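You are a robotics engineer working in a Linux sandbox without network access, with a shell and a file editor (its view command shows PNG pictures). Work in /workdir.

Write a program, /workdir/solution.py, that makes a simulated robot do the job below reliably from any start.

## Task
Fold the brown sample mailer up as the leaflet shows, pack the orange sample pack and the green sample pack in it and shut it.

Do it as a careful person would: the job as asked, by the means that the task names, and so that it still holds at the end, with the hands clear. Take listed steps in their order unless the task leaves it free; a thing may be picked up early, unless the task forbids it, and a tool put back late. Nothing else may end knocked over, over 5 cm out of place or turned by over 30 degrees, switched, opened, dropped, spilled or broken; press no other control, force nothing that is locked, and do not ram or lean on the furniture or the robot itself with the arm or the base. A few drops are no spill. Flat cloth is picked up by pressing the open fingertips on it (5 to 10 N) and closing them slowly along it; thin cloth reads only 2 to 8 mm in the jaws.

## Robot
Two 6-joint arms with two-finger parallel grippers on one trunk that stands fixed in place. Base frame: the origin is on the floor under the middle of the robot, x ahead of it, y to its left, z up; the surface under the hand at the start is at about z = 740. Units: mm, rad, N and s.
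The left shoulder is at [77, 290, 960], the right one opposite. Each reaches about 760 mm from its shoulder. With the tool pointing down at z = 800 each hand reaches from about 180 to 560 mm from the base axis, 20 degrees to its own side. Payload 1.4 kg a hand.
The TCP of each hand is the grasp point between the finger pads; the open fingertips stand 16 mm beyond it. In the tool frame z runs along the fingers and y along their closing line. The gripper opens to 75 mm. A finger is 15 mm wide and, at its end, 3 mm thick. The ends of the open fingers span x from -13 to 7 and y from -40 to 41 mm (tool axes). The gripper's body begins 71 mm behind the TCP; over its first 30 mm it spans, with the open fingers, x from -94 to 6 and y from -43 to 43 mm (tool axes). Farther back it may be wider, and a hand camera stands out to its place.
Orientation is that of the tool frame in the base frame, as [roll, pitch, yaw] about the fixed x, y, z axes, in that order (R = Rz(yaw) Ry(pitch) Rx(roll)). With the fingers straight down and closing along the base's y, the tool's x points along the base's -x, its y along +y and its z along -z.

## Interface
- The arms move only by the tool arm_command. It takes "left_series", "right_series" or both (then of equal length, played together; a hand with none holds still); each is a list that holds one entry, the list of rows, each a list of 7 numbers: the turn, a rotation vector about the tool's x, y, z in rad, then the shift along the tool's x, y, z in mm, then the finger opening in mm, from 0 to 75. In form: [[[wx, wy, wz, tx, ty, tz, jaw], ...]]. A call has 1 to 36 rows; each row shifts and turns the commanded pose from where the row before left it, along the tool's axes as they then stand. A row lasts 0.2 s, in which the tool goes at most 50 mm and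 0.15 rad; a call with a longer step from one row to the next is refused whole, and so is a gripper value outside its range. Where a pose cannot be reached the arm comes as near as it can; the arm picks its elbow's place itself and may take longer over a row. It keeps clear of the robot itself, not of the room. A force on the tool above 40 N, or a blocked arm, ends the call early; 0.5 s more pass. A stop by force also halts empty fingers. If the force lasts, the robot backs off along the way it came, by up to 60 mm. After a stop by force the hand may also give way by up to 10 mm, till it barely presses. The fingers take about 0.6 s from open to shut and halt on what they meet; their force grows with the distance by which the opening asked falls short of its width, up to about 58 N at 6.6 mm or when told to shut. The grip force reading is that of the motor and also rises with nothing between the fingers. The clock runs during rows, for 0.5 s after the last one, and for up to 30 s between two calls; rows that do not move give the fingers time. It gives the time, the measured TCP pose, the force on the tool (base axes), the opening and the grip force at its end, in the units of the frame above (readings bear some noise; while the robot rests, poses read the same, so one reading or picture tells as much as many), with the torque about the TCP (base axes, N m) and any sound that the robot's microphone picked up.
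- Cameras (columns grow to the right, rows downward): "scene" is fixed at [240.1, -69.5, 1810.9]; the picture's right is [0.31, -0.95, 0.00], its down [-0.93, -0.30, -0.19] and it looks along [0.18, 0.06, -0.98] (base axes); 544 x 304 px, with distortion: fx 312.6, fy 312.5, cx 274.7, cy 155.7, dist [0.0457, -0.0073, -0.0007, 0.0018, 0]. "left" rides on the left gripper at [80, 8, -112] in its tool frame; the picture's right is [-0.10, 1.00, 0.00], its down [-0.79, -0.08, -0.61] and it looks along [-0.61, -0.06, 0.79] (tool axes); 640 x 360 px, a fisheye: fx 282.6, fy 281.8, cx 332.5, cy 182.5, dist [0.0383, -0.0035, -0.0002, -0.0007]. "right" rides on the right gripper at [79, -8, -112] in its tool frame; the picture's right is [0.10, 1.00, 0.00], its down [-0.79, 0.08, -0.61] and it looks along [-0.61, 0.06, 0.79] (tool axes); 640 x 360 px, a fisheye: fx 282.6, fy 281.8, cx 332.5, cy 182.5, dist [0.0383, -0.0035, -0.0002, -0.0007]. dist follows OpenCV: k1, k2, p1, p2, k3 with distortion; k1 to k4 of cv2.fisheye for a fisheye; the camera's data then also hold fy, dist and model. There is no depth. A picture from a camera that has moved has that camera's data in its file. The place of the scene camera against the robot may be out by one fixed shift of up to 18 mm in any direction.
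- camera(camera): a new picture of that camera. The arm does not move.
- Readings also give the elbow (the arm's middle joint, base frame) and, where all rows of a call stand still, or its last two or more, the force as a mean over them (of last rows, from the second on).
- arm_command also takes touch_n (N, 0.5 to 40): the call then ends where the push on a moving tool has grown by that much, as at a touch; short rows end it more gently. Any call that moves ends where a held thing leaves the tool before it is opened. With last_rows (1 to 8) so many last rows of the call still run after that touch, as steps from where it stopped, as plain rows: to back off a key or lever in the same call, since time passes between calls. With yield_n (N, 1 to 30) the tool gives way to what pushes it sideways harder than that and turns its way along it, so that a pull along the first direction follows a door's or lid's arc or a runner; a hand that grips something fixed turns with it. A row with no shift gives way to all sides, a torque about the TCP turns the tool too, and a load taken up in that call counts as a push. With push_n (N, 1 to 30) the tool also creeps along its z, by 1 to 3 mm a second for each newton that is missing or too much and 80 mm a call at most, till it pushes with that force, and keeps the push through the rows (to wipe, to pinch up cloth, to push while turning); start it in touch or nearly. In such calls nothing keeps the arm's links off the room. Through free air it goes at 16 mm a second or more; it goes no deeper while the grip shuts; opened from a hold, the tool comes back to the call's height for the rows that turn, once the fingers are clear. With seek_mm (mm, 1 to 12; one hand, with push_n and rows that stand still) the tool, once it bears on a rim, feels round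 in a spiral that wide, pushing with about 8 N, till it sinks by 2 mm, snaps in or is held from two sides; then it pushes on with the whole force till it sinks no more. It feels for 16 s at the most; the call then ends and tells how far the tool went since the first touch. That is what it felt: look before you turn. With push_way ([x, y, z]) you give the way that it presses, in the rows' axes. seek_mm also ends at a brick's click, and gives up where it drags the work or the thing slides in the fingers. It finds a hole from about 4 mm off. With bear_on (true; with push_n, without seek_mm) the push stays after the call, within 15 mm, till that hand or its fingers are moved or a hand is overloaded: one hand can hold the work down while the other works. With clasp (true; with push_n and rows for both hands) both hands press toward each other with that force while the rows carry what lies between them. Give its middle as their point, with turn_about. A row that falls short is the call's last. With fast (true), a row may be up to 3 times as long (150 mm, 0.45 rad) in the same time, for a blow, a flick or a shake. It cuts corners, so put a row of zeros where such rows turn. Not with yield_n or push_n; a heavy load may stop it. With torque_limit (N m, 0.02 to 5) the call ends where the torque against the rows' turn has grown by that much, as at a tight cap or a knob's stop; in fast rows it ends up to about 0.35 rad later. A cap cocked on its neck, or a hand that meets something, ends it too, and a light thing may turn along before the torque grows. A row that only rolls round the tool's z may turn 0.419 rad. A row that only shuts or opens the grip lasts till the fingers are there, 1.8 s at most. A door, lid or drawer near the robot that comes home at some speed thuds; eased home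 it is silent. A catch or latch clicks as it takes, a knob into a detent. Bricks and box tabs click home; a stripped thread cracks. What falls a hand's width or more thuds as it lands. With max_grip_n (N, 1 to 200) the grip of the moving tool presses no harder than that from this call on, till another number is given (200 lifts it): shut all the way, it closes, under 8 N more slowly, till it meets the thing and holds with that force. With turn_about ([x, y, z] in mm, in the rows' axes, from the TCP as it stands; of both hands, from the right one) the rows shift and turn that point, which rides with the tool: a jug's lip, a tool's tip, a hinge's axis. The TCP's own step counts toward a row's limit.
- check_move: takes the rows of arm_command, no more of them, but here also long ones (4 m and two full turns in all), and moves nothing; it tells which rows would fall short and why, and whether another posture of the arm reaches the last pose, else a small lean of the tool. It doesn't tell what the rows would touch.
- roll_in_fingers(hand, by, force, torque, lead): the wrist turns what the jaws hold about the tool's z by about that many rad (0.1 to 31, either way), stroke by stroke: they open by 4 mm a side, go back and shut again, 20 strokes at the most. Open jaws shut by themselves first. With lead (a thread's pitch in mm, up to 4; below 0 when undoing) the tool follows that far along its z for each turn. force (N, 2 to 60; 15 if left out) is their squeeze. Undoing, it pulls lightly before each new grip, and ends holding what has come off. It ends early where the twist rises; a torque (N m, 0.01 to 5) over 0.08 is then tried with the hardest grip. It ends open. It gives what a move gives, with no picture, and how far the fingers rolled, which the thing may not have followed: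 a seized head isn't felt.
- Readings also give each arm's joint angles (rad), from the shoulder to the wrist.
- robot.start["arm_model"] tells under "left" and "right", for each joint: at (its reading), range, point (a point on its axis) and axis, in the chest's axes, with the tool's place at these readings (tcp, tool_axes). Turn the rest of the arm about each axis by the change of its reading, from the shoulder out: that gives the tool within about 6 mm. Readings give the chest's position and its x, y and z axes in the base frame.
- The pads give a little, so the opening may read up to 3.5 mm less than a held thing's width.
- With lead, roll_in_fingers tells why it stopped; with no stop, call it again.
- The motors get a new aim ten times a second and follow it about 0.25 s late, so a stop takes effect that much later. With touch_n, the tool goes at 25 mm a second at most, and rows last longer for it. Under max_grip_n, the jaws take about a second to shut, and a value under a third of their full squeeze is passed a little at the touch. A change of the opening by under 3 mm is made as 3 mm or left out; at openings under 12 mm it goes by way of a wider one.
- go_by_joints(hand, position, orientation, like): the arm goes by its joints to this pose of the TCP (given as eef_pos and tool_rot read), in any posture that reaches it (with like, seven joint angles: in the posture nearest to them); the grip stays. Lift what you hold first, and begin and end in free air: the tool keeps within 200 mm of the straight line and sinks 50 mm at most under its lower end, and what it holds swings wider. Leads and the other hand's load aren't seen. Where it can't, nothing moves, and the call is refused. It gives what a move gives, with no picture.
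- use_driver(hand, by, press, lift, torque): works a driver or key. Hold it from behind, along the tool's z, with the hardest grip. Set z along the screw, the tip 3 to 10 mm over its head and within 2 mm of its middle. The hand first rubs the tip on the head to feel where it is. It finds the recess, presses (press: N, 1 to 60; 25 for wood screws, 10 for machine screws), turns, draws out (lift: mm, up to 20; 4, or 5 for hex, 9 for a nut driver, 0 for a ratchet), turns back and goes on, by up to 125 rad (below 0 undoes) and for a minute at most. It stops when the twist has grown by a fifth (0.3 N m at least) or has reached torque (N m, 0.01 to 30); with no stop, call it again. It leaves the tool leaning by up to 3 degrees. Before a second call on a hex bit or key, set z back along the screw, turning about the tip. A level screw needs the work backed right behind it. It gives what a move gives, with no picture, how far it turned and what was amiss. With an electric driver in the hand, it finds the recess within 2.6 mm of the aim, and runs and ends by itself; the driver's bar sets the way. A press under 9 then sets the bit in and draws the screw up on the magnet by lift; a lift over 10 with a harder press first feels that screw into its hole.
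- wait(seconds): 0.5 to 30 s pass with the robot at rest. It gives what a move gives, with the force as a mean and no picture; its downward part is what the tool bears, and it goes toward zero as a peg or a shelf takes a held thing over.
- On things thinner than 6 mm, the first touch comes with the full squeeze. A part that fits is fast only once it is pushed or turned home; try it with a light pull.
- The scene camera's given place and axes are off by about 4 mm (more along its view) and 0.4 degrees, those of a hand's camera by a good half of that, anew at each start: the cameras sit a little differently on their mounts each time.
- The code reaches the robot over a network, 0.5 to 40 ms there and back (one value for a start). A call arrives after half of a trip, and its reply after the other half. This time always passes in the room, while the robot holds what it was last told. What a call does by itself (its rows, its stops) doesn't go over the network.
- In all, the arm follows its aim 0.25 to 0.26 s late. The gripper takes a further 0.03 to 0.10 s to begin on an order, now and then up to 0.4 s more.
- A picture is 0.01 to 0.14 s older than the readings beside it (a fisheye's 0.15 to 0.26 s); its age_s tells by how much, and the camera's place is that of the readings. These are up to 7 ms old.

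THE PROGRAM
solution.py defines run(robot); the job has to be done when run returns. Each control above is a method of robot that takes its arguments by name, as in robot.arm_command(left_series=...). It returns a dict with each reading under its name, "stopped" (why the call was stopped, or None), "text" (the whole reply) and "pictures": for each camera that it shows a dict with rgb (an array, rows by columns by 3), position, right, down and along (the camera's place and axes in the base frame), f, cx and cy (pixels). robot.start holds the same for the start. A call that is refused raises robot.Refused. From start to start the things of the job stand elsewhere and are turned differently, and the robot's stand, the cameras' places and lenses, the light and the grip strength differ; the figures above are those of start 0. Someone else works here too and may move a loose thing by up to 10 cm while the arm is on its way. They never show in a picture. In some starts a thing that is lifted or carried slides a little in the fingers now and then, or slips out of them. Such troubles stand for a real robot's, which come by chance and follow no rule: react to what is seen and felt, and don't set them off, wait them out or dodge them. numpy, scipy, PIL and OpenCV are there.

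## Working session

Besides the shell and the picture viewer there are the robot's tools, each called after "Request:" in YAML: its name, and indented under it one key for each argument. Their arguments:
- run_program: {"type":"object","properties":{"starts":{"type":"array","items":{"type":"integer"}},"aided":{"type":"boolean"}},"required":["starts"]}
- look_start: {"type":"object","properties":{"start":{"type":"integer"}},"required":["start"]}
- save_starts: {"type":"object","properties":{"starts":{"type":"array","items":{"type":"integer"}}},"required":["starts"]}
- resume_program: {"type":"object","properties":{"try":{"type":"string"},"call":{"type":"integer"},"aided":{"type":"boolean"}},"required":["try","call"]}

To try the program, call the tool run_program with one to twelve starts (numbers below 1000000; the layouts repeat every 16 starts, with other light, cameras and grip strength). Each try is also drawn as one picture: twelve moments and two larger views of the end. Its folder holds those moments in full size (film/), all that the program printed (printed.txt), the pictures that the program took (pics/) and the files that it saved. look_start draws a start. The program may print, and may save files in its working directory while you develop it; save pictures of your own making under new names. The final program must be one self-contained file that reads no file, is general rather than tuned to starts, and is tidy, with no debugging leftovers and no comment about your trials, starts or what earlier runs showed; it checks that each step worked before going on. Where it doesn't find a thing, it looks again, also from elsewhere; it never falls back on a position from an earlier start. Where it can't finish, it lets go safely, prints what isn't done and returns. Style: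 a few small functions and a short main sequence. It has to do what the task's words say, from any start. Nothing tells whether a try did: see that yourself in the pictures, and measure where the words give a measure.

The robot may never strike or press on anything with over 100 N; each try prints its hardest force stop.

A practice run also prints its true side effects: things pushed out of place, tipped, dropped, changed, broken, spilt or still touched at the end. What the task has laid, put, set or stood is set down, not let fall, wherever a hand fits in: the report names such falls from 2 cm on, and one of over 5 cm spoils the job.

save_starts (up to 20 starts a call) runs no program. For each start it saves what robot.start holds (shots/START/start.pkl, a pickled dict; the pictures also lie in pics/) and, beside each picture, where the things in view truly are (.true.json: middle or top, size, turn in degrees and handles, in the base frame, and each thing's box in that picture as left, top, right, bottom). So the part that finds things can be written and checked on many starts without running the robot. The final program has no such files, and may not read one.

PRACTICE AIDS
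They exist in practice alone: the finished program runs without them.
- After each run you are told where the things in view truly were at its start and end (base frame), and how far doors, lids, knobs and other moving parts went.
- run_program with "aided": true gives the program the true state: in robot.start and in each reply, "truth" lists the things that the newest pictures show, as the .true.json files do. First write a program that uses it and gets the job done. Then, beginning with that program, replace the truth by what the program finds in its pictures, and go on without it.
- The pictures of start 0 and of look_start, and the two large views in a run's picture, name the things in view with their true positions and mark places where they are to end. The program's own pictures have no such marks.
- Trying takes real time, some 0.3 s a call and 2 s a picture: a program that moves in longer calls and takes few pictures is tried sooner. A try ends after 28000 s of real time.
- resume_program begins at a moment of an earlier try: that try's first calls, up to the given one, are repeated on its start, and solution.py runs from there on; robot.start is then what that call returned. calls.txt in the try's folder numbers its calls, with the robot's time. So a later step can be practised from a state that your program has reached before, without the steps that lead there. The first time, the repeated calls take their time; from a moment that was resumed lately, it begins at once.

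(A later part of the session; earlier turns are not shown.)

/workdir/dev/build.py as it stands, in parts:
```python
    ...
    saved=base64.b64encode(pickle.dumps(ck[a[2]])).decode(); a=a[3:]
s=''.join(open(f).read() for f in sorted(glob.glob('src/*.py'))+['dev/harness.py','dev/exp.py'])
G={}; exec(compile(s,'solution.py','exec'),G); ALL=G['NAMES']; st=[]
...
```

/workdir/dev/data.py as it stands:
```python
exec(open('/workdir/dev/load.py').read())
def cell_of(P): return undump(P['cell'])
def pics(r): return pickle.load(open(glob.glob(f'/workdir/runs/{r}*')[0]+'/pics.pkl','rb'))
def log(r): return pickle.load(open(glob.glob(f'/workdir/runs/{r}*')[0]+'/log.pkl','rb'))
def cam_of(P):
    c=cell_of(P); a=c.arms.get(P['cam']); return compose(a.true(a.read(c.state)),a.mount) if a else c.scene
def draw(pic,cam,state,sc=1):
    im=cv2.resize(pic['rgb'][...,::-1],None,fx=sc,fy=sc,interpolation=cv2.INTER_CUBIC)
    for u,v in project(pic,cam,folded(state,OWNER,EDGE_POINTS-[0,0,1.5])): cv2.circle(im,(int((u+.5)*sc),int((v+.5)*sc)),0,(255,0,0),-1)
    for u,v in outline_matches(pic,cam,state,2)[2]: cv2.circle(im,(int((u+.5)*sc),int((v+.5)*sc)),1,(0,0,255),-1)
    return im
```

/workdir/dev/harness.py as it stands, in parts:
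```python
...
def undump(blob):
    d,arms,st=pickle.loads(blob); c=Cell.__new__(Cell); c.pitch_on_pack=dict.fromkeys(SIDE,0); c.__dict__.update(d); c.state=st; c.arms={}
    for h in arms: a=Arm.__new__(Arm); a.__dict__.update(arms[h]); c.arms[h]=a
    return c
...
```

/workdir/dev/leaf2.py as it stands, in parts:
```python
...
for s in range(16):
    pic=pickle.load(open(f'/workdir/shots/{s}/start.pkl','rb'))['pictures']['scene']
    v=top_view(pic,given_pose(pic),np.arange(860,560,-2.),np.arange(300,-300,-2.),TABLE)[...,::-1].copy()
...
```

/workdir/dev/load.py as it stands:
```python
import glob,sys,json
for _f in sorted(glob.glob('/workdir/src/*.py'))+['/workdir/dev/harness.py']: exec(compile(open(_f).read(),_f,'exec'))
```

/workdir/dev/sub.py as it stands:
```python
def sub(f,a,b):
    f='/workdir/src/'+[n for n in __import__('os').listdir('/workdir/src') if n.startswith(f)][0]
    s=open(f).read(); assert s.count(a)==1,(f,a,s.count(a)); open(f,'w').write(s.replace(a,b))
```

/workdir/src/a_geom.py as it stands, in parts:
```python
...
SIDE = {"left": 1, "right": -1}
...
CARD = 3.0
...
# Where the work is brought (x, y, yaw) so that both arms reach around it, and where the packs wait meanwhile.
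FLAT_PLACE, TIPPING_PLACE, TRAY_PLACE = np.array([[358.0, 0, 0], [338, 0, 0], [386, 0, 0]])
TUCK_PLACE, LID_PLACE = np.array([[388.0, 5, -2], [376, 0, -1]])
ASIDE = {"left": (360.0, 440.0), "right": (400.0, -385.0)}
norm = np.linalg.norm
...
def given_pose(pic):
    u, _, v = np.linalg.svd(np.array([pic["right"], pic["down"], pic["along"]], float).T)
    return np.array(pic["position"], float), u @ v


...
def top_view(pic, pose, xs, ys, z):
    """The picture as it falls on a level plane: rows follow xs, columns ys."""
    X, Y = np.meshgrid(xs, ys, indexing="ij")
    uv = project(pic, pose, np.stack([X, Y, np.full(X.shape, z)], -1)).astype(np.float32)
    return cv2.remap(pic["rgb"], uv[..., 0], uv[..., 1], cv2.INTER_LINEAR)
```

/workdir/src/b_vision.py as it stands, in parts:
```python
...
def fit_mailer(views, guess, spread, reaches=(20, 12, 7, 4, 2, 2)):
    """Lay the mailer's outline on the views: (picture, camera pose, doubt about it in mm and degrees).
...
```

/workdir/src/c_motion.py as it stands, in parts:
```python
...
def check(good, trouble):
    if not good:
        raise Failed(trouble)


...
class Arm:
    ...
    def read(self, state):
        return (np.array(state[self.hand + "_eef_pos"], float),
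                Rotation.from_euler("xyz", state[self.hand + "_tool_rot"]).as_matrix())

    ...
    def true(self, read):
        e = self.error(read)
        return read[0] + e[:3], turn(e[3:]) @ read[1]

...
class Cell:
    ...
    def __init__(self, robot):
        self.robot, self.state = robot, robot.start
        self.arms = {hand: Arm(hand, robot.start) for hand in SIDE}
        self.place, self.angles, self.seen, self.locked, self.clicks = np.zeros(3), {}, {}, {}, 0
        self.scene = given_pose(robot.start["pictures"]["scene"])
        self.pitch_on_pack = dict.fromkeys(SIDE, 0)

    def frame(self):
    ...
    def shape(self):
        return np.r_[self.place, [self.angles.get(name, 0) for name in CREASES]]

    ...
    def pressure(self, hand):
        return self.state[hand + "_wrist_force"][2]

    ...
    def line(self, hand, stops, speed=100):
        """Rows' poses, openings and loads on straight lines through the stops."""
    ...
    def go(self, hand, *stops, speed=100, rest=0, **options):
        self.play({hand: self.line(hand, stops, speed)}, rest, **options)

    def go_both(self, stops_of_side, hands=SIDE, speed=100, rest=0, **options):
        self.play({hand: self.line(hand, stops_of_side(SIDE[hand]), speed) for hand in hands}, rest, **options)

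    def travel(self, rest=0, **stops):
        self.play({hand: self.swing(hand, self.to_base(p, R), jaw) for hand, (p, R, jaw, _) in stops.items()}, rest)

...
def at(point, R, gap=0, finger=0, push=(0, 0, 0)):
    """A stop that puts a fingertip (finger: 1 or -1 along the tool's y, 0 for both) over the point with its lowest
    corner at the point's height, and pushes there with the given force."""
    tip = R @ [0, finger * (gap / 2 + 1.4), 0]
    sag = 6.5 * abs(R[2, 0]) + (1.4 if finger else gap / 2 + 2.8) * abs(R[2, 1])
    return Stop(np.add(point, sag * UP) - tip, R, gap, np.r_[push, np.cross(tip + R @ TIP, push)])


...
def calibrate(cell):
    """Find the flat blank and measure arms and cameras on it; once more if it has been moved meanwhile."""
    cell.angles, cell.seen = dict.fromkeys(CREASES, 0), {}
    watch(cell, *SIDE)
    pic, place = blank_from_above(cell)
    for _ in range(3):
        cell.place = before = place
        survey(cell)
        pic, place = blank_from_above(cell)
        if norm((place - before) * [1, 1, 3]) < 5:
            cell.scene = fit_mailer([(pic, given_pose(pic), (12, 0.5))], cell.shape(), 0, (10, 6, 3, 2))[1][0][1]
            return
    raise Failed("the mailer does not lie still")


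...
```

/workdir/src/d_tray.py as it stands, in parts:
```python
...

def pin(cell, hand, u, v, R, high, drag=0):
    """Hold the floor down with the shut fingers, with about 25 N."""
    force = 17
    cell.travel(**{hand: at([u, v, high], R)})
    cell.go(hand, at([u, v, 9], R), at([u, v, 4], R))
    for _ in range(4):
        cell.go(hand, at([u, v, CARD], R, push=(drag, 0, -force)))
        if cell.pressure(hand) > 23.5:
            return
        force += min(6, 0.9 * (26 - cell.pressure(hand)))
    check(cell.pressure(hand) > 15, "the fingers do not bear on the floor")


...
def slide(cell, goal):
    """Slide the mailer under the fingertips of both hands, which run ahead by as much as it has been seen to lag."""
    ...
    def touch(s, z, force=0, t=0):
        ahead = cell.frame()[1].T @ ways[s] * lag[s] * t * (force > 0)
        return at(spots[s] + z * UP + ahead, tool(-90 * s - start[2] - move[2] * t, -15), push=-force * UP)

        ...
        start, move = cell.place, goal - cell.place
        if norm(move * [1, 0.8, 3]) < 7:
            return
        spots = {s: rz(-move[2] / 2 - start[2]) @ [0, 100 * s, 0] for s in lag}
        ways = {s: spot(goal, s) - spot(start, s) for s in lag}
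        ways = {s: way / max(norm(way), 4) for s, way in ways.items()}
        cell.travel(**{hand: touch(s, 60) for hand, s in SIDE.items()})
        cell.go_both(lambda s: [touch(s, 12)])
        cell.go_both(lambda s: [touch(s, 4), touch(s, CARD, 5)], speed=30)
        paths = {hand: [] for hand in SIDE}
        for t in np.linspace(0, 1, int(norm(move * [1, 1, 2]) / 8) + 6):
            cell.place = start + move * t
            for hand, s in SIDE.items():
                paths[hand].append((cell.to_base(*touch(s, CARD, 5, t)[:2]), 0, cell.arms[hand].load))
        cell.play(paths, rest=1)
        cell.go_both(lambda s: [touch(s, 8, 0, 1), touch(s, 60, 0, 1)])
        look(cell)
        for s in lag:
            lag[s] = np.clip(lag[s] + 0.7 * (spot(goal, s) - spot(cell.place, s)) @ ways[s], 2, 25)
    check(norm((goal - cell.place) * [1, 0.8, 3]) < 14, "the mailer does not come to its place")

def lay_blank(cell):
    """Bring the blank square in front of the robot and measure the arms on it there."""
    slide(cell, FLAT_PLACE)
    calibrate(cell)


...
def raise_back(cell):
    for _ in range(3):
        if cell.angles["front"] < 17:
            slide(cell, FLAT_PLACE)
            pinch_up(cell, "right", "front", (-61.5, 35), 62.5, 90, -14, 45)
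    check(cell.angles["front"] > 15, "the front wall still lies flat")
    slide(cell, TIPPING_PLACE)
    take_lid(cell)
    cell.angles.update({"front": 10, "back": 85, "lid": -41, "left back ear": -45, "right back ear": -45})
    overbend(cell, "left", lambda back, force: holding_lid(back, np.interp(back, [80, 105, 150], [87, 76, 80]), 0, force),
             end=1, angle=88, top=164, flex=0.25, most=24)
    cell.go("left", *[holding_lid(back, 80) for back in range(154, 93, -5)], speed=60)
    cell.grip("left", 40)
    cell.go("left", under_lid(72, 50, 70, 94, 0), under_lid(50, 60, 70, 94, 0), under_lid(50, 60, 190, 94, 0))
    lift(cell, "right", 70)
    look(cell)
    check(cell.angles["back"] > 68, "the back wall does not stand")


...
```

```bash
cd /workdir; cat dev/sub.py; python3 - <<'EOF'
exec(open('dev/sub.py').read())
sub('d_','''        cell.go_both(lambda s: [touch(s, 4), touch(s, CARD, 5)], speed=30)
''','''        cell.go_both(lambda s: [touch(s, 4), touch(s, CARD, 5)], speed=30)
        for hand, s in SIDE.items():
            bear_down(cell, hand, touch(s, CARD, 5), 9)
''')
sub('d_','''def pin(cell, hand, u, v, R, high, drag=0):
    """Hold the floor down with the shut fingers, with about 25 N."""
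    force = 17
    cell.travel(**{hand: at([u, v, high], R)})
    cell.go(hand, at([u, v, 9], R), at([u, v, 4], R))
    for _ in range(4):
        cell.go(hand, at([u, v, CARD], R, push=(drag, 0, -force)))
        if cell.pressure(hand) > 23.5:
            return
        force += min(6, 0.9 * (26 - cell.pressure(hand)))
    check(cell.pressure(hand) > 15, "the fingers do not bear on the floor")
''','''def bear_down(cell, hand, stop, wanted):
    """The hand has come to this stop: add to its push till it reads nearly the wanted force."""
    for _ in range(3):
        if cell.pressure(hand) < 0.9 * wanted:
            more = min(6, 0.9 * (wanted - cell.pressure(hand)) + 0.5)
            stop = stop._replace(load=stop.load * (1 - more / stop.load[2]))
            cell.go(hand, stop)
    check(cell.pressure(hand) > 0.5 * wanted, "the fingers do not bear on the card")


def pin(cell, hand, u, v, R, high, drag=0):
    """Hold the floor down with the shut fingers."""
    pressing = at([u, v, CARD], R, push=(drag, 0, -17))
    cell.travel(**{hand: at([u, v, high], R)})
    cell.go(hand, at([u, v, 9], R), at([u, v, 4], R))
    cell.go(hand, pressing)
    bear_down(cell, hand, pressing, 26)
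''')
EOF
python3 dev/p.py 120_start11 raise_back square_ends | cut -c1-200 | head -120
```

```text
def sub(f,a,b):
    f='/workdir/src/'+[n for n in __import__('os').listdir('/workdir/src') if n.startswith(f)][0]
    s=open(f).read(); assert s.count(a)==1,(f,a,s.count(a)); open(f,'w').write(s.replace(a,b))
# 120_start11
179 slide: L[-3 103 62] e[-5 3 0] f[-1 0 2] R[-6 -102 60] e[-5 -2 -2] f[0 0 1]
180 slide: L[-1 102 14] e[-3 2 0] f[0 0 2] R[-5 -101 12] e[-3 -1 -2] f[0 -1 2]
181 slide: L[-3 102 2] e[-4 2 -3] f[2 -2 9] R[-4 -101 2] e[-3 -1 -2] f[-1 0 10]
182 slide: L[-4 102 3] e[3 2 -2] f[5 0 1] R[-2 -100 3] e[8 0 -1] f[4 0 3] |[2 -1 1]|
183 slide: L[6 100 62] e[4 0 0] f[0 -1 -1] R[2 -100 61] e[4 0 -1] f[0 1 -2] |[2 -1 1]|
184 watch: |[2 -1 1]|
187 LOOK [359 0 1] moved [1 0 1] err[1 -1 -1]
188 pinch_up: R[-95 32 83] e[-2 -3 -1] f[0 0 1] g75/0
189 pinch_up: R[-96 31 6] e[-3 -4 -1] f[1 -1 2] g75/0
190 settle: R[-91 39 8] e[3 4 1] f[-2 -4 2] g75/0
191 settle: R[-94 33 7] e[0 -2 -1] f[2 4 -2] g75/0
192 settle: R[-92 38 10] e[1 3 3] f[-2 -3 1] g75/0
193 settle: R[-94 33 6] e[-1 -2 -2] f[2 3 -2] g75/0
194 pinch_up: R[-88 33 1] e[-1 -2 -2] f[-3 -4 2] g75/0
195 pinch_up: R[-94 27 -6] e[-7 -8 -9] f[0 1 26] g75/0
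196 pinch_up: R[-94 27 -6] e[-6 -8 -9] f[1 2 28] g74/14
197 pinch_up: R[-87 28 10] e[0 -7 -9] f[0 -1 27] g72/11 F=29
198 pinch_up: R[-81 30 21] e[0 -5 -8] f[2 0 26] g59/6 |[3 -1 0]| F=49
199 pinch_up: R[-82 32 26] e[-1 -3 -4] f[2 -1 6] g59/5 |[3 -1 0]|
200 pinch_up: R[-81 31 24] e[0 -4 -5] f[-5 -2 8] g59/5 L[47 218 226] f[-4 1 -2] g75/0 |[3 -1 0]|
201 pinch_up: R[-88 33 32] e[-2 -2 -2] f[6 1 1] g75/0 |[2 -1 0]| F=23
202 pinch_up: R[-98 32 68] e[-5 -2 -6] f[3 3 0] g75/0 |[2 -1 0]|
203 watch: |[2 -1 -1]|
206 LOOK [360 0 2] err[1 0 -1] F=23
207 slide: L[-2 101 61] e[-3 1 -1] f[0 0 2] R[-3 -102 58] e[-2 -2 -4] f[-1 1 1]
208 slide: L[-2 102 13] e[-4 2 0] f[0 1 2] R[-3 -102 10] e[-2 -2 -4] f[0 0 2]
209 slide: L[-4 103 2] e[-5 3 -2] f[0 0 6] R[-2 -103 2] e[-1 -3 -3] f[-1 0 15]
210 slide: L[-5 102 3] e[2 2 -2] f[4 -1 1] R[7 -100 3] e[17 0 -2] f[5 0 6] |[9 0 2]|
211 slide: L[5 100 62] e[3 0 0] f[0 0 -2] R[4 -100 59] e[6 0 -3] f[0 0 -2] |[8 0 2]|
212 watch: |[8 0 2]|
215 LOOK [345 1 2] moved [7 1 2]
216 slide: L[-3 103 61] e[-5 3 0] f[0 2 3] R[-7 -104 57] e[-5 -4 -5] f[0 0 2]
217 slide: L[0 101 14] e[-2 1 0] f[-1 -1 1] R[-4 -103 10] e[-2 -3 -4] f[0 0 1]
218 slide: L[-2 103 2] e[-4 3 -2] f[2 -1 9] R[-3 -103 2] e[-1 -3 -3] f[-1 0 15]
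219 slide: L[-2 101 3] e[3 4 -2] f[4 0 4] R[-1 -101 3] e[18 1 -2] f[5 0 5] |[4 0 1]|
220 slide: L[6 98 63] e[4 -2 1] f[0 -1 -2] R[2 -99 58] e[4 1 -3] f[0 0 -2] |[4 0 1]|
221 watch: |[4 -1 1]|
224 LOOK [340 0 1] moved [2 0 1] err[2 -1 0]
225 take_lid: R[-73 -21 84] e[-5 -6 -8] f[2 2 -1] g75/0
226 take_lid: R[-73 -25 3] e[-5 -10 -11] f[0 2 9] g75/0 z8 t1| F=-15
227 take_lid: L[183 177 92] e[-2 0 -4] f[0 0 2] g75/0 z8 t1|
228 take_lid: L[206 64 50] f[-4 1 4] g75/0 z7 t0|
229 take_lid: L[192 67 65] e[-3 -1 -2] f[4 -2 -4] g26/0 z7 t0|
230 take_lid: R[-75 -26 6] e[-7 -11 -9] f[-2 -1 29] g74/0 |[2 -1 0]| F=0
231 take_lid: R[-55 -28 -4] e[-14 -12 -9] f[1 -3 34] g20/0
232 take_lid: L[75 66 148] f[2 0 -3] g26/0
233 take_lid: L[78 66 143] e[2 -2 2] f[-5 0 -1] g14/0
234 take_lid: L[77 68 140] f[-3 0 1] g0/0
Trouble: the lid is not in the jaws
235 let_go: L[77 67 143] f[4 0 -2] g0/0
236 let_go: L[83 138 178] e[4 0 0] f[-3 -2 0] g0/0
238 let_go: R[-51 -22 2] e[4 5 3] f[0 -2 25] g39/0
239 let_go: R[-54 -24 77] e[1 3 -4] f[0 0 -2] g40/0
240 watch: |[-2 -1 0]|
241 watch: |[-2 -1 0]|
244 LOOK [339 -1 2] moved [-2 -1 0] err[0 0 -1]
245 take_lid: R[-73 -20 89] e[-5 -5 -2] f[2 3 -1] g75/0
246 take_lid: R[-76 -27 5] e[-8 -12 -9] f[0 1 4] g75/0 z5 t1| F=-10
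247 take_lid: L[182 178 91] e[-2 1 -5] f[0 0 1] g75/0 z8 t3|
248 take_lid: L[212 68 49] e[7 3 1] f[-1 2 3] g75/0 |[-6 -17 -7] z6 t3|
249 take_lid: L[196 69 62] e[2 0 -4] f[4 -1 -3] g26/0 |[-8 -18 -7] z8 t5| B=8 lid=4 Lw=9
250 take_lid: R[-81 -32 10] e[-14 -17 -6] f[-1 -1 28] g74/0 |[-6 -18 -7]| F=0 B=15 lid=7 Lw=14
251 take_lid: R[-63 -35 -2] e[-22 -20 -8] f[-2 -3 30] g20/0 |[-12 -18 -7]|
252 take_lid: L[82 68 145] e[6 2 -3] f[5 0 -1] g27/1 |[-12 -18 -7]| B=72
253 take_lid: L[85 66 144] e[9 -2 3] f[-2 0 1] g14/1 |[-12 -18 -7]| B=74 Lw=8
254 take_lid: L[79 68 141] e[2 0 0] f[-1 1 3] g2/61 |[-12 -18 -7]| lid=13
255 overbend: L[64 68 143] e[-8 0 2] f[7 6 6] g2/60 |[-12 -18 -7]| B=86 lid=2
256 overbend: L[75 68 141] e[8 0 1] f[3 1 10] g2/60 |[-12 -18 -7]| B=82
257 overbend: L[71 68 141] e[3 0 2] f[5 4 12] g2/60 |[-12 -18 -7]| B=87 lid=-6
258 overbend: L[64 68 139] e[4 0 3] f[4 7 16] g2/60 |[-12 -18 -7]| B=94 lid=-15
259 overbend: L[36 71 126] e[-13 3 -6] f[8 8 1] g2/60 |[-12 -18 -7]| B=130 lid=-55
260 overbend: L[30 72 122] e[-9 4 -4] f[7 9 6] g2/60 |[-12 -18 -7]| B=136 lid=-59
261 overbend: L[25 73 118] e[-4 5 -1] f[5 13 12] g2/60 |[-12 -18 -7]| B=140 LBe=-9 RBe=-9 lid=-62
262 overbend: L[21 73 112] e[0 5 2] f[4 14 18] g2/60 |[-12 -18 -7]| B=146 LBe=-22 RBe=-22 lid=-67 T=-4
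263 overbend: L[16 73 102] e[-1 5 2] f[4 19 24] g2/60 |[-12 -18 -7]| B=153 LBe=-47 RBe=-47 lid=-75
264 overbend: L[12 74 94] e[-2 6 -1] f[3 20 26] g2/60 |[-12 -18 -7]| B=162 LBe=-78 RBe=-78 lid=-84
265 overbend: L[14 74 96] e[0 6 1] f[4 19 22] g2/61 |[-12 -18 -7]|
267 raise_back: L[65 68 139] e[-6 0 -1] f[-6 -3 2] g2/60 |[-8 -20 -10]| B=107 LBe=-45 RBe=-45 lid=-29
268 raise_back: L[68 68 140] e[-3 0 0] f[-4 -1 -1] g40/0 |[-8 -20 -10]| B=105 lid=-36 Lw=5 T=-1
269 raise_back: L[89 179 142] e[-1 1 -2] f[3 -1 -3] g60/0 |[-8 -20 -10]| B=89
270 lift: R[-37 -13 72] e[5 2 2] f[0 0 -2] g20/0 |[-7 -18 -10]| lid=-41
271 watch: |[-7 -19 -10]|
274 LOOK [330 -19 -8] moved [-8 -18 -9] F=1 B=89 lid=-42 LBe=-45 Lw=1(5) RBe=-46
275 slide: L[-12 103 59] e[-5 4 -2] f[-1 0 2] R[6 -99 61] f[0 0 0]
276 slide: L[-10 104 12] e[-4 4 -2] f[0 0 2] R[5 -101 13] e[-2 -1 -1] f[0 0 2] |[2 0 0]|
277 slide: L[-11 103 2] e[-5 3 -3] f[-2 1 10] R[4 -102 3] e[-3 -2 -2] f[0 0 8] |[2 0 0]|
278 slide: L[-11 104 2] e[-12 0 -3] f[-5 0 7] R[3 -101 2] e[-12 -4 -2] f[-6 -2 6] |[-5 -3 -3]| B=85
279 slide: L[-4 98 61] e[2 -2 0] f[1 1 -4] R[9 -96 63] e[3 4 1] f[0 0 -3] |[-5 -3 -3]|
280 watch: |[-5 -3 -3]|
283 LOOK [379 -3 -2] moved [-7 -3 -2] err[2 0 -1] B=85
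284 slide: L[-6 102 60] e[-4 2 -2] f[0 0 0] R[-2 -101 63] e[-4 -1 2] f[0 0 2] |[2 0 -1]|
285 slide: L[-5 103 13] e[-3 3 -1] f[0 -1 2] R[0 -101 14] e[-2 -1 0] f[0 0 2] |[2 0 0]|
286 slide: L[-6 103 2] e[-4 3 -3] f[1 -1 11] R[0 -102 3] e[-2 -2 -2] f[-2 0 5] |[2 0 0]|
287 slide: L[-1 107 2] e[-6 -2 -2] f[-1 -2 4] R[10 -98 3] e[-8 -3 -2] f[-5 -1 4] |[5 2 0]|
288 slide: L[-1 100 61] f[0 1 -2] R[3 -98 63] e[1 2 1] f[0 -1 -2] |[6 2 0]|
289 watch: |[6 2 0]|
292 LOOK [390 3 0] moved [4 3 0] err[2 -1 0]
293 pinch_up: R[-95 33 84] e[-2 -2 0] f[-1 0 1] g75/0
294 pinch_up: R[-95 34 7] f[1 0 2] g75/0
295 settle: R[-91 38 9] e[2 3 1] f[-2 -4 1] g75/0
296 settle: R[-93 34 7] e[0 -2 -1] f[3 4 -2] g75/0
297 settle: R[-94 36 8] f[1 1 -2] g75/0
298 pinch_up: R[-88 35 3] f[-4 -4 1] g75/0
299 pinch_up: R[-96 29 -5] e[-9 -6 -8] f[4 2 27] g75/0
300 pinch_up: R[-96 29 -5] e[-8 -6 -8] f[3 0 27] g72/10
301 pinch_up: R[-89 29 9] e[-1 -6 -7] f[0 0 27] g70/11 F=22
302 pinch_up: R[-85 31 17] e[0 -4 -7] f[1 -1 27] g64/7 F=40
303 pinch_up: R[-86 33 21] e[-1 -2 -4] f[3 0 7] g59/0 |[3 -1 0]| F=7
304 pinch_up: R[-92 37 29] e[-2 2 -1] f[5 3 -2] g75/0 |[3 -1 0]|
305 pinch_up: R[-97 35 74] e[-4 0 1] f[3 4 -1] g75/0 |[3 -1 0]|
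306 watch: |[3 -1 0]|
309 LOOK [392 3 0] moved [2 0 0] F=8 B=83
310 raise_front: R[-141 -31 71] e[-6 -6 -4] f[3 2 -2] L[18 220 133] e[-2 0 -1] f[4 0 0]
311 pin: L[17 9 83] f[-4 2 1]
312 pin: L[14 10 6] e[-2 2 -3] f[0 0 3]
313 pin: L[7 11 -1] e[-9 3 -8] f[1 3 21]
314 pin: L[5 12 -3] e[-11 4 -10] f[3 1 26]
315 raise_front: R[-134 -29 12] e[-3 -4 -3] f[0 0 2]
316 raise_front: R[-114 -27 35] e[-6 -2 -2] f[-9 -1 -1] F=34
```

```bash
cd /workdir; grep -c bear_down src/d_tray.py; python3 dev/p.py 120_start11 316 420 | cut -c1-170 | awk 'NR<12 || /LOOK|Troub/ || NR%6==0' | head -50; for r in 120_start9 120_start10 120_start12 120_start14 120_start15 117_start5 117_start8 115_start2 115_start7; do python3 dev/p.py $r raise_back raise_back 'take_lid' | sed -n 3,4p | cut -c1-90 | tr '\n' ' '; echo; done
```

```text
3
# 120_start11
316 raise_front: R[-114 -27 35] e[-6 -2 -2] f[-9 -1 -1] F=34
317 overbend: R[-113 -27 36] e[-6 -2 -1] f[-10 -3 -2]
318 overbend: R[-107 -27 44] e[-7 -2 0] f[-13 -5 2] F=44
319 overbend: R[-93 -25 54] e[-4 0 4] f[-12 -7 7] |[3 0 -1]| F=58
320 overbend: R[-45 -16 75] e[35 10 21] f[-1 0 2] |[3 0 -1]| F=49
321 overbend: R[-33 -19 76] e[37 6 20] f[-3 -2 1] |[3 0 -1]| F=45
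322 overbend: R[-31 -22 70] e[29 3 14] f[-3 -2 2] |[3 0 -1]|
323 overbend: R[-31 -26 62] e[21 0 7] f[-4 -1 2] |[3 0 -1]|
324 overbend: R[-29 -26 56] e[14 -1 4] f[-4 -2 1] |[3 0 -1]|
325 overbend: R[-24 -25 52] e[11 0 4] f[-4 -1 1] |[3 0 -1]|
326 overbend: R[-17 -24 46] e[11 1 4] f[-3 -2 2] |[3 0 -1]|
333 watch: |[3 0 -1]|
335 LOOK [393 4 0] err[2 0 0] F=86(45) LFe=-24(0) RFe=-24(1)
338 LOOK [394 4 0] F=85(45) LFe=-24(0) RFe=-24(1)
341 fold_ear: R[-98 -129 32] e[-16 5 6] f[-2 -1 3] F=50 RFe=5
347 LOOK [393 4 0] err[2 0 -1] F=85(45) LFe=-24(0) RFe=90(28)
350 fold_ear: R[89 -132 28] e[6 2 3] f[-4 -1 2] |[2 -1 -1]| RBe=-17
356 LOOK [393 5 0] err[1 -2 -1] F=84(45) LFe=-24(0) RFe=90(28) RBe=89
358 watch: |[1 -2 0]|
362 LOOK [394 4 0] LFe=-24(0) RFe=90(28) RBe=88(92)
366 pin: R[-8 -30 -1] e[-8 -5 -7] f[-1 0 26]
369 LOOK [394 3 0] F=85(45) LFe=-24(0) RFe=90(28) RBe=88(92)
375 fold_ear: L[-23 182 46] e[2 0 -1] f[0 0 -3]
378 LOOK [393 2 0] err[2 1 0] F=85(45) LFe=90(26) RFe=90(28) RBe=88(92)
384 fold_ear: L[31 183 46] e[4 0 -1] f[1 1 -2] |[2 1 0]| LBe=90
387 LOOK [393 2 0] err[2 1 0] F=85(45) B=78 LFe=90(26) LBe=87 Lw=4 RFe=90(28) RBe=88(92)
391 draw_ends_together: L[-3 72 63] e[-5 0 0] f[-3 2 10] g72/0 |[2 1 0]| B=80 LBe=95
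396 LOOK [393 3 -1] err[2 0 0] F=45 B=89 LFe=90(26) RFe=90(28) RBe=88(92)
398 draw_ends_together: L[-3 172 92] e[-3 2 -3] f[0 0 1] g72/0 |[2 0 0]|
405 LOOK [394 3 0] F=42(45) lid=-45 LFe=90(26) Li=13 RFe=90(28) RBe=88(92)
406 square_ends: L[2 230 132] e[2 0 1] f[-2 0 1]
414 LOOK [393 3 0] F=33(45) LFe=90(26) RFe=90(28) RBe=88(92)
420 draw_ends_together: L[2 169 115] e[2 -1 0] f[-2 -1 1] B=90 LBe=90
209 take_lid: R[-77 -30 5] e[-9 -15 -9] f[0 0 6] g75/0 |[-4 -3 1] z18 t16| F=7 210 take_lid: L[182 177 93] e[-2 0 -3] f[1 0 2] g75/0 |[-3 -3 1] z18 t15| 
231 take_lid: R[-75 -24 9] e[-7 -9 -5] f[-2 -2 20] g75/0 |[0 -2 0] z11 t10| F=10 232 take_lid: L[186 177 94] e[2 0 -2] f[0 0 2] g75/0 |[0 -2 0] z11 t10| 
207 take_lid: R[-75 -26 6] e[-7 -11 -8] f[-2 -5 32] g74/0 z9 t8| F=8 208 take_lid: L[184 176 93] e[0 -1 -3] f[0 0 2] g75/0 z9 t8| 
203 take_lid: R[-74 -26 6] e[-6 -11 -8] f[-3 -7 36] g74/0 |[1 0 1] z9 t8| F=8 204 take_lid: L[183 176 93] e[-1 -1 -3] f[0 0 2] g75/0 |[1 0 1] z9 t8| 
202 take_lid: R[-72 -25 10] e[-4 -10 -4] f[-2 -4 29] g74/0 |[0 -2 0] z11 t10| F=9 203 take_lid: L[185 177 94] e[0 0 -3] f[0 0 2] g75/0 |[0 -2 0] z11 t10| 
245 take_lid: R[-76 -26 9] e[-8 -10 -5] f[-2 -4 30] g74/0 z11 t10| F=9 246 take_lid: L[183 176 92] e[-1 -1 -4] f[0 0 1] g75/0 z11 t9| 
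228 take_lid: R[-76 -25 8] e[-8 -10 -6] f[-1 -3 30] g74/0 |[-2 -1 1] z13 t12| F=12 229 take_lid: L[182 175 91] e[-2 -2 -5] f[0 0 3] g75/0 |[-2 -1 1] z13 t12| 
189 take_lid: R[-74 -25 7] e[-6 -10 -7] f[-2 -5 30] g74/0 |[0 -2 0] z3 t2| F=2 190 take_lid: L[183 176 93] e[-1 -1 -3] f[1 -1 2] g75/0 |[0 -2 0] z3 t2| 
199 take_lid: R[-75 -23 10] e[-7 -8 -4] f[-2 -5 29] g74/0 z9 t8| F=8 200 take_lid: L[183 177 92] e[-2 0 -4] f[-1 0 2] g75/0 z9 t8| 
```

```bash
cd /workdir; grep -n "camera" runs/119_start11/calls.txt | head -20; cat dev/lv.py | head -30; python3 dev/p.py 119_start11 200 216 | cut -c1-150
```

```text
2:2 4.0 s camera
3:3 4.3 s camera
5:5 6.7 s camera
7:7 8.8 s camera
9:9 10.8 s camera
11:11 14.8 s camera
13:13 18.8 s camera
15:15 21.9 s camera
17:17 23.9 s camera
19:19 26.5 s camera
21:21 28.9 s camera
23:23 34.0 s camera
25:25 36.3 s camera
27:27 38.5 s camera
29:29 40.5 s camera
31:31 44.5 s camera
33:33 48.4 s camera
35:35 51.6 s camera
37:37 53.6 s camera
39:39 56.2 s camera
# lv.py run n... : pictures with the fitted model (-n: raw)
exec(open('/workdir/dev/data.py').read())
Ps=pics(sys.argv[1]); ims=[]
for n in map(int,sys.argv[2:]):
    P=[P for P in Ps if P['n']==abs(n)][0]; pic=P['pic']; im=pic['rgb'][...,::-1].copy()
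    if n>0:
        shape,(v,)=fit_mailer([(pic,cam_of(P),(1,.15))],P.get('shape',cell_of(P).shape()),0,(3,2)); im=draw(pic,v[1],shape); print(n,P['cam'],support(shape,[v]))
    ims.append(cv2.resize(im,(640,360)))
while len(ims)%2: ims.append(ims[0]*0)
cv2.imwrite('/workdir/v/a.png',np.vstack([np.hstack(ims[i:i+2]) for i in range(0,len(ims),2)]))
# 119_start11
200 watch: |[3 -1 2]|
203 LOOK [341 -1 2] moved [3 -1 2]
204 take_lid: R[-72 -22 87] e[-4 -7 -4] f[2 2 -1] g75/0
206 take_lid: R[-74 -26 5] e[-6 -11 -9] f[-2 -1 8] g75/0 |[-2 -1 1] z13 t8| F=-3
208 take_lid: L[184 177 92] e[0 0 -5] f[0 1 2] g75/0 |[-1 -1 1] z12 t7|
210 take_lid: L[207 63 49] e[1 -2 1] f[-5 0 3] g75/0 |[-1 -1 1] z12 t7| F=-6
212 take_lid: L[193 67 64] e[-1 -1 -3] f[5 -1 -4] g26/0 |[-2 -1 1] z14 t9| F=-3 B=5 Lw=6
214 take_lid: R[-75 -28 8] e[-8 -13 -8] f[0 0 27] g74/0 |[0 -1 1]| F=3 B=19 lid=8
216 take_lid: R[-57 -30 -2] e[-15 -15 -8] f[1 -2 28] g20/0 |[-6 -1 1]|
```

```bash
cd /workdir; cat dev/data.py; python3 dev/lv.py 119_start11 -201 -202 -205 -207
```

```text
exec(open('/workdir/dev/load.py').read())
def cell_of(P): return undump(P['cell'])
def pics(r): return pickle.load(open(glob.glob(f'/workdir/runs/{r}*')[0]+'/pics.pkl','rb'))
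def log(r): return pickle.load(open(glob.glob(f'/workdir/runs/{r}*')[0]+'/log.pkl','rb'))
def cam_of(P):
    c=cell_of(P); a=c.arms.get(P['cam']); return compose(a.true(a.read(c.state)),a.mount) if a else c.scene
def draw(pic,cam,state,sc=1):
    im=cv2.resize(pic['rgb'][...,::-1],None,fx=sc,fy=sc,interpolation=cv2.INTER_CUBIC)
    for u,v in project(pic,cam,folded(state,OWNER,EDGE_POINTS-[0,0,1.5])): cv2.circle(im,(int((u+.5)*sc),int((v+.5)*sc)),0,(255,0,0),-1)
    for u,v in outline_matches(pic,cam,state,2)[2]: cv2.circle(im,(int((u+.5)*sc),int((v+.5)*sc)),1,(0,0,255),-1)
    return im
```

View /workdir/v/a.png

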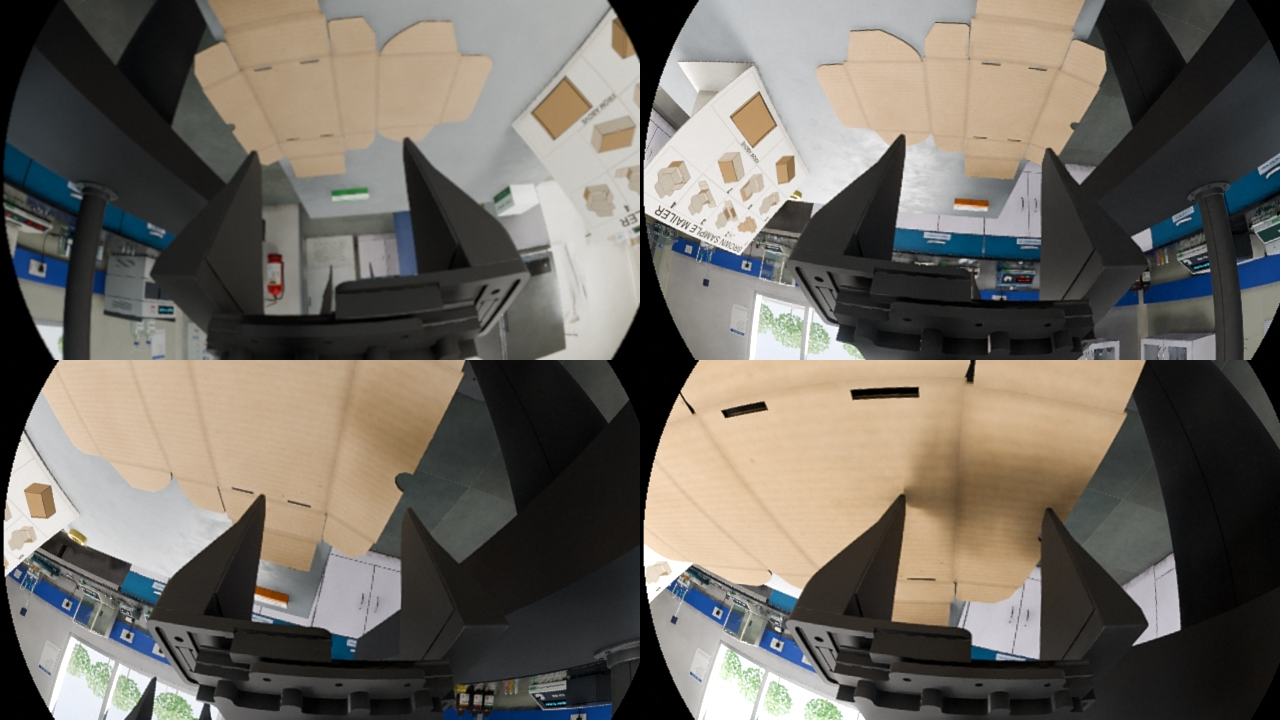

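```bash
cd /workdir; ls shots; cat > dev/t12.py <<'EOF'
exec(open('/workdir/dev/load.py').read())
ims=[]
for s in range(16):
    st=pickle.load(open(f'shots/{s}/start.pkl','rb')); pic=st['pictures']['scene']
    xs,ys=np.arange(900,100,-3.2),np.arange(560,-560,-3.2)
    v=np.ascontiguousarray(top_view(pic,given_pose(pic),xs,ys,740)[...,::-1])
    for x in (200,250,300,650,700,750):
        r=int((900-x)/3.2)
        for c in range(0,350,12): cv2.line(v,(c,r),(c+3,r),(0,0,255) if x%100==0 else (255,0,0),1)
    cv2.putText(v,str(s),(3,18),0,.6,(0,255,255),2); ims.append(v)
cv2.imwrite('v/a.png',np.vstack([np.hstack(ims[i:i+4]) for i in range(0,16,4)]))
EOF
python3 dev/t12.py
```

```text
0
1
10
11
12
13
14
15
2
3
4
5
6
7
8
9
```

View /workdir/v/a.png

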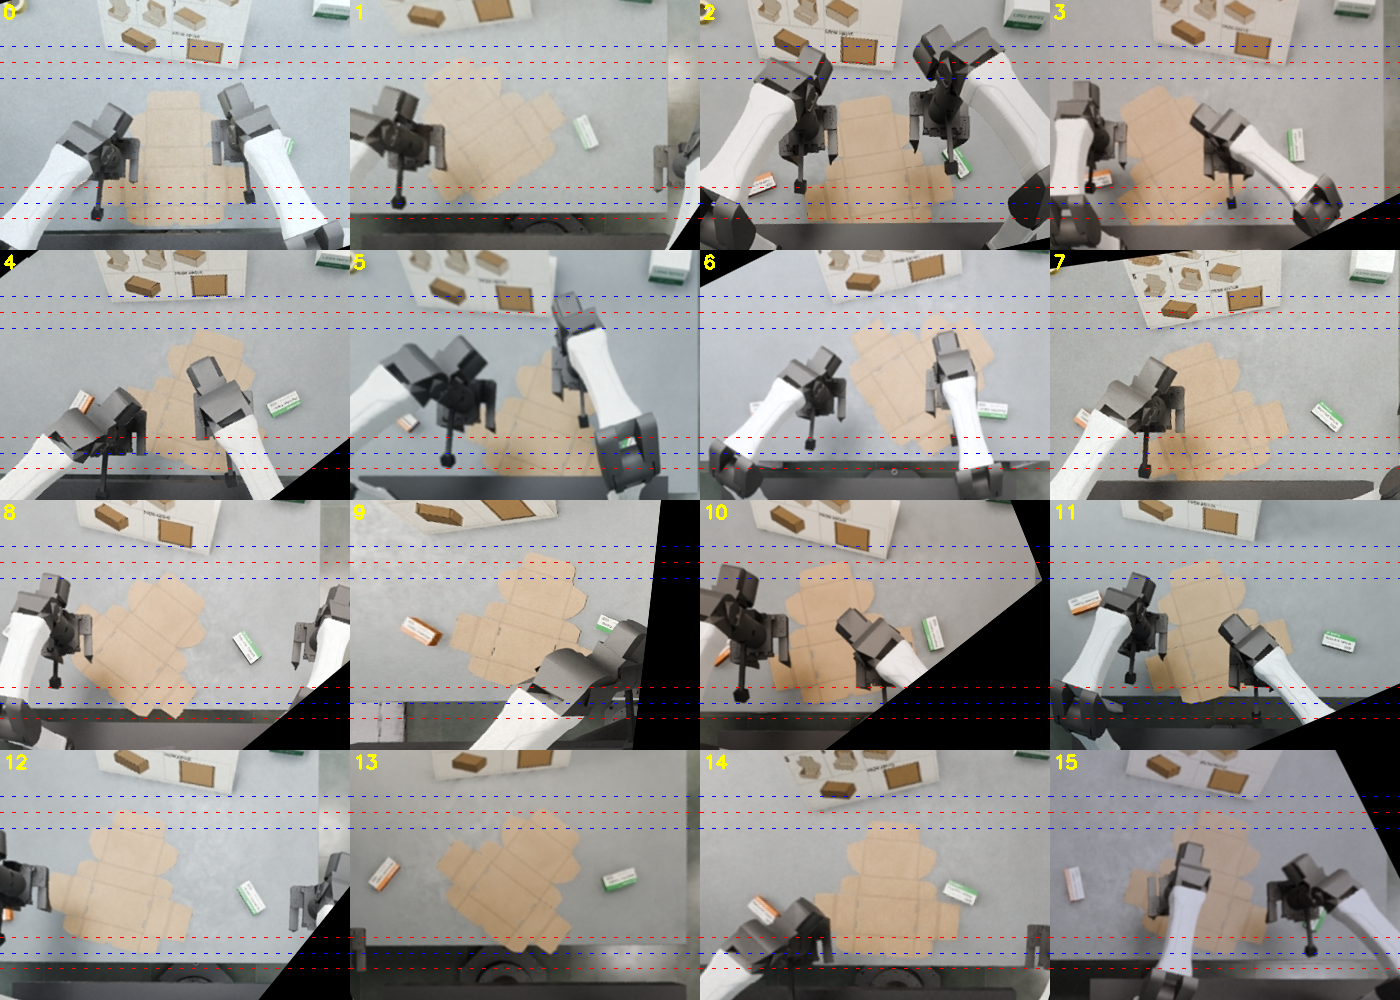

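```bash
cd /workdir; cat dev/dry.py | head -50; for x in 338 360 386 395; do echo x=$x; python3 dev/dry.py start_sideL:raise_back $x 0 0 2>&1 | cut -c1-200 | tail -12; done; python3 - <<'EOF'
import json,glob
for s in range(16):
    for f in glob.glob(f'/workdir/shots/{s}/pics/*scene.true.json'):
        T=json.load(open(f)); T=T if isinstance(T,list) else T['things']
        print(s,[(t['centre'][:2],t['yaw']+90) for t in T if t['name']=='brown sample mailer'],end='; ')
EOF
```

```text
# ideal robot; prints limits and clearances.  usage: dry.py from:to [x y yaw]
exec(open('/workdir/dev/load.py').read()); exec(open('/workdir/dev/model.py').read()); exec(open('/workdir/dev/exp.py').read())
GRID={}
for _n,(_,_,_,_o) in PANELS.items():
    _o=np.array(_o,np.float32); _g=[(u,v,1.5) for u in np.arange(-130,305,9.) for v in np.arange(-230,231,9.) if cv2.pointPolygonTest(_o,(u,v),False)>0]
    GRID[_n]=np.r_[np.array(_g).reshape(-1,3),EDGE_POINTS[OWNER==list(PANELS).index(_n)]]
class Fake:
    class Refused(Exception): pass
    n=0; cell=None; on=True
    def __init__(s):
        s.pose={h:watch_pose(h) for h in SIDE}; s.jaw={h:75 for h in SIDE}; s.t=0; s.start=s.state(); s.worst={}
    def state(s):
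        d={'stopped':None,'heard':'click','time':s.t,'text':'','pictures':{k:dict(right=[1,0,0],down=[0,1,0],along=[0,0,1],position=[0,0,0]) for k in('left','right','scene')}}
        for h in SIDE:
            d[h+'_eef_pos']=s.pose[h][0]; d[h+'_tool_rot']=Rotation.from_matrix(s.pose[h][1]).as_euler('xyz'); d[h+'_finger_gap']=max(17,s.jaw[h]); d[h+'_wrist_force']=[0,0,0]; d[h+'_grasp_force']=0
        return d
    def arm_command(s,**kw):
        hs=[h for h in SIDE if h+'_series' in kw]; s.n+=1; s.t+=0.5; c=s.cell; who=s.worst.setdefault((lambda:callers())()[1],{})
        P={n:compose(c.frame(),p) for n,p in fold(c.angles).items() if n}; X={n:GRID[n]@P[n][1].T+P[n][0] for n in P}; X={n:x for n,x in X.items() if x[:,2].max()>TABLE+8}
        for i in range(len(kw[hs[0]+'_series'][0])):
            s.t+=0.2; w={}
            for h in hs:
                r=kw[h+'_series'][0][i]; s.pose[h]=compose(s.pose[h],(np.array(r[3:6]),turn(r[:3]))); s.jaw[h]=r[6]; assert 0<=r[6]<=75,r
                true=c.arms[h].last=c.arms[h].aims.pop(0)
                if not s.on: continue
                w['body']=min(w.get('body',999),body_gap(SIDE[h],s.pose[h],r[6])); w['room'+h[0]]=joints_for(SIDE[h],s.pose[h])[1]
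                w['table']=min(w.get('table',999),table_gap(SIDE[h],true,r[6])+6)
                a,b,rad=arm_caps(SIDE[h],true,r[6])
                for n,x in X.items():
                    D=segd(a[:,None],b[:,None],x[None],x[None])-rad[:,None]; k=D.min(1).argmin()
                    w[h[0]+('fin' if k<6 else 'cam' if k in(11,12) else 'body')+':'+key(n)]=D.min()+9
            if s.on: w['arm']=arm_gap(s.pose['left'],s.jaw['left'],s.pose['right'],s.jaw['right'])
            for k in w: who[k]=min(who.get(k,999),w[k])
        return s.state()
    def wait(s,seconds): s.t+=seconds; return s.state()
    def camera(s,camera): return s.state()
_row=Arm.row
def row(s,pose,jaw,load): s.__dict__.setdefault('aims',[]).append(pose); return _row(s,pose,jaw,load)
Arm.row=row
Cell.settle=lambda *a,**k:None
def look(c,*hands):
    watch(c,*(hands or SIDE)); c.angles.update(c.locked)
    if c.angles.get('back',0)>80: c.angles['back']=88
def calibrate(c): watch(c,*SIDE)
def check(good,trouble):
    if not good: print('   check:',trouble)
PACKS={}
def see_pack(c,h): return PACKS.get(h,np.r_[(np.array(ASIDE[h])-c.place[:2])@c.frame()[1][:2,:2],0])
def dry(first,last,place=None,hook=None):
    c=Cell(Fake()); c.robot.cell=c; c.place=np.array([400.,30,10]); c.angles=dict.fromkeys(CREASES,0)
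x=338
   check: the fingers do not bear on the card
   check: the fingers do not bear on the card
   check: the fingers do not bear on the card
   check: the fingers do not bear on the card
   check: the fingers do not bear on the card
   check: the fingers do not bear on the card
raise_back take_lid {table: -2, rfin:F: -2}
time 197
x=360
   check: the fingers do not bear on the card
   check: the fingers do not bear on the card
   check: the fingers do not bear on the card
   check: the fingers do not bear on the card
raise_back take_lid {table: -2, rfin:F: -2}
time 183
x=386
   check: the fingers do not bear on the card
   check: the fingers do not bear on the card
   check: the fingers do not bear on the card
   check: the fingers do not bear on the card
   check: the fingers do not bear on the card
   check: the fingers do not bear on the card
raise_back take_lid {table: -2, rfin:F: -2}
time 197
x=395
   check: the fingers do not bear on the card
   check: the fingers do not bear on the card
   check: the fingers do not bear on the card
   check: the fingers do not bear on the card
   check: the fingers do not bear on the card
   check: the fingers do not bear on the card
raise_back take_lid {table: -2, rfin:F: -2}
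time 197
0 [([307.0, -7.0], 0.0)]; 1 [([429.0, 80.0], 35.0)]; 2 [([274.0, -6.0], 9.0)]; 3 [([327.0, 114.0], 30.0)]; 4 [([332.0, -63.0], -17.0)]; 5 [([268.0, -54.0], -19.0)]; 6 [([453.0, -95.0], -57.0)]; 7 [([289.0, 22.0], 18.0)]; 8 [([374.0, 146.0], -38.0)]; 9 [([432.0, -1.0], -17.0)]; 10 [([390.0, 101.0], 12.0)]; 11 [([399.0, 15.0], 17.0)]; 12 [([395.0, 174.0], -14.0)]; 13 [([425.0, 74.0], -37.0)]; 14 [([376.0, -46.0], -4.0)]; 15 [([391.0, 93.0], -18.0)]; 
```

```bash
cd /workdir; grep -n "FLAT_PLACE\|TIPPING_PLACE\|TRAY_PLACE" src/*.py dev/dry.py dev/harness.py; sed -n 50,80p dev/dry.py; python3 - <<'EOF'
exec(open('dev/sub.py').read())
sub('a_','''FLAT_PLACE, TIPPING_PLACE, TRAY_PLACE = np.array([[358.0, 0, 0], [338, 0, 0], [386, 0, 0]])
TUCK_PLACE, LID_PLACE = np.array([[388.0, 5, -2], [376, 0, -1]])
''','''TRAY_PLACE, TUCK_PLACE, LID_PLACE = np.array([[386.0, 0, 0], [388, 5, -2], [376, 0, -1]])
NEAREST_TO_PINCH, NEAREST_TO_TIP = 358, 338
''')
sub('c_','''        self.pitch_on_pack = dict.fromkeys(SIDE, 0)
''','''        self.found_x, self.pitch_on_pack = None, dict.fromkeys(SIDE, 0)
''')
sub('c_','''            cell.scene = fit_mailer([(pic, given_pose(pic), (12, 0.5))], cell.shape(), 0, (10, 6, 3, 2))[1][0][1]
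''','''            cell.scene = fit_mailer([(pic, given_pose(pic), (12, 0.5))], cell.shape(), 0, (10, 6, 3, 2))[1][0][1]
            cell.found_x = cell.found_x or cell.place[0]
''')
sub('d_','''def lay_blank(cell):
    """Bring the blank square in front of the robot and measure the arms on it there."""
    slide(cell, FLAT_PLACE)
''','''def lay_square(cell, nearest):
    """Lay the blank square before the robot, about as far out as it was found: between table edge and leaflet."""
    slide(cell, np.array([np.clip(cell.found_x, nearest, TRAY_PLACE[0]), 0, 0]))


def lay_blank(cell):
    lay_square(cell, NEAREST_TO_PINCH)
''')
sub('d_','slide(cell, FLAT_PLACE)','lay_square(cell, NEAREST_TO_PINCH)')
sub('d_','slide(cell, TIPPING_PLACE)','lay_square(cell, NEAREST_TO_TIP)')
s=open('dev/harness.py').read().replace("c.pitch_on_pack=dict.fromkeys(SIDE,0);","c.pitch_on_pack=dict.fromkeys(SIDE,0); c.found_x=400;"); open('dev/harness.py','w').write(s)
EOF
```

```text
src/a_geom.py:23:FLAT_PLACE, TIPPING_PLACE, TRAY_PLACE = np.array([[358.0, 0, 0], [338, 0, 0], [386, 0, 0]])
src/d_tray.py:104:    slide(cell, FLAT_PLACE)
src/d_tray.py:195:            slide(cell, FLAT_PLACE)
src/d_tray.py:198:    slide(cell, TIPPING_PLACE)
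src/d_tray.py:221:    slide(cell, TRAY_PLACE)
    c=Cell(Fake()); c.robot.cell=c; c.place=np.array([400.,30,10]); c.angles=dict.fromkeys(CREASES,0)
    for i,(name,s) in enumerate(zip(NAMES,STEPS)):
        c.robot.on=i>=NAMES.index(first)
        if name==first:
            if place is not None: c.place=np.array(place,float)
            if hook: hook(c)
        globals()[s[1].__name__](c,*s[2:])
        for who,W in c.robot.worst.items():
            bad={k:int(v)-9*(':' in k)-6*(k=='table') for k,v in W.items() if v<(14 if k in('arm','body') else 9 if k[:4]!='room' else 4)}
            if bad: print(name,who,str(bad).replace("'",''))
        c.robot.worst={}
        if name==last: break
    print('time',round(c.robot.t)); return c
if __name__=='__main__':
    i,j=sys.argv[1].split(':'); dry(i or NAMES[0],j or NAMES[-1],sys.argv[2:5] or None)
```

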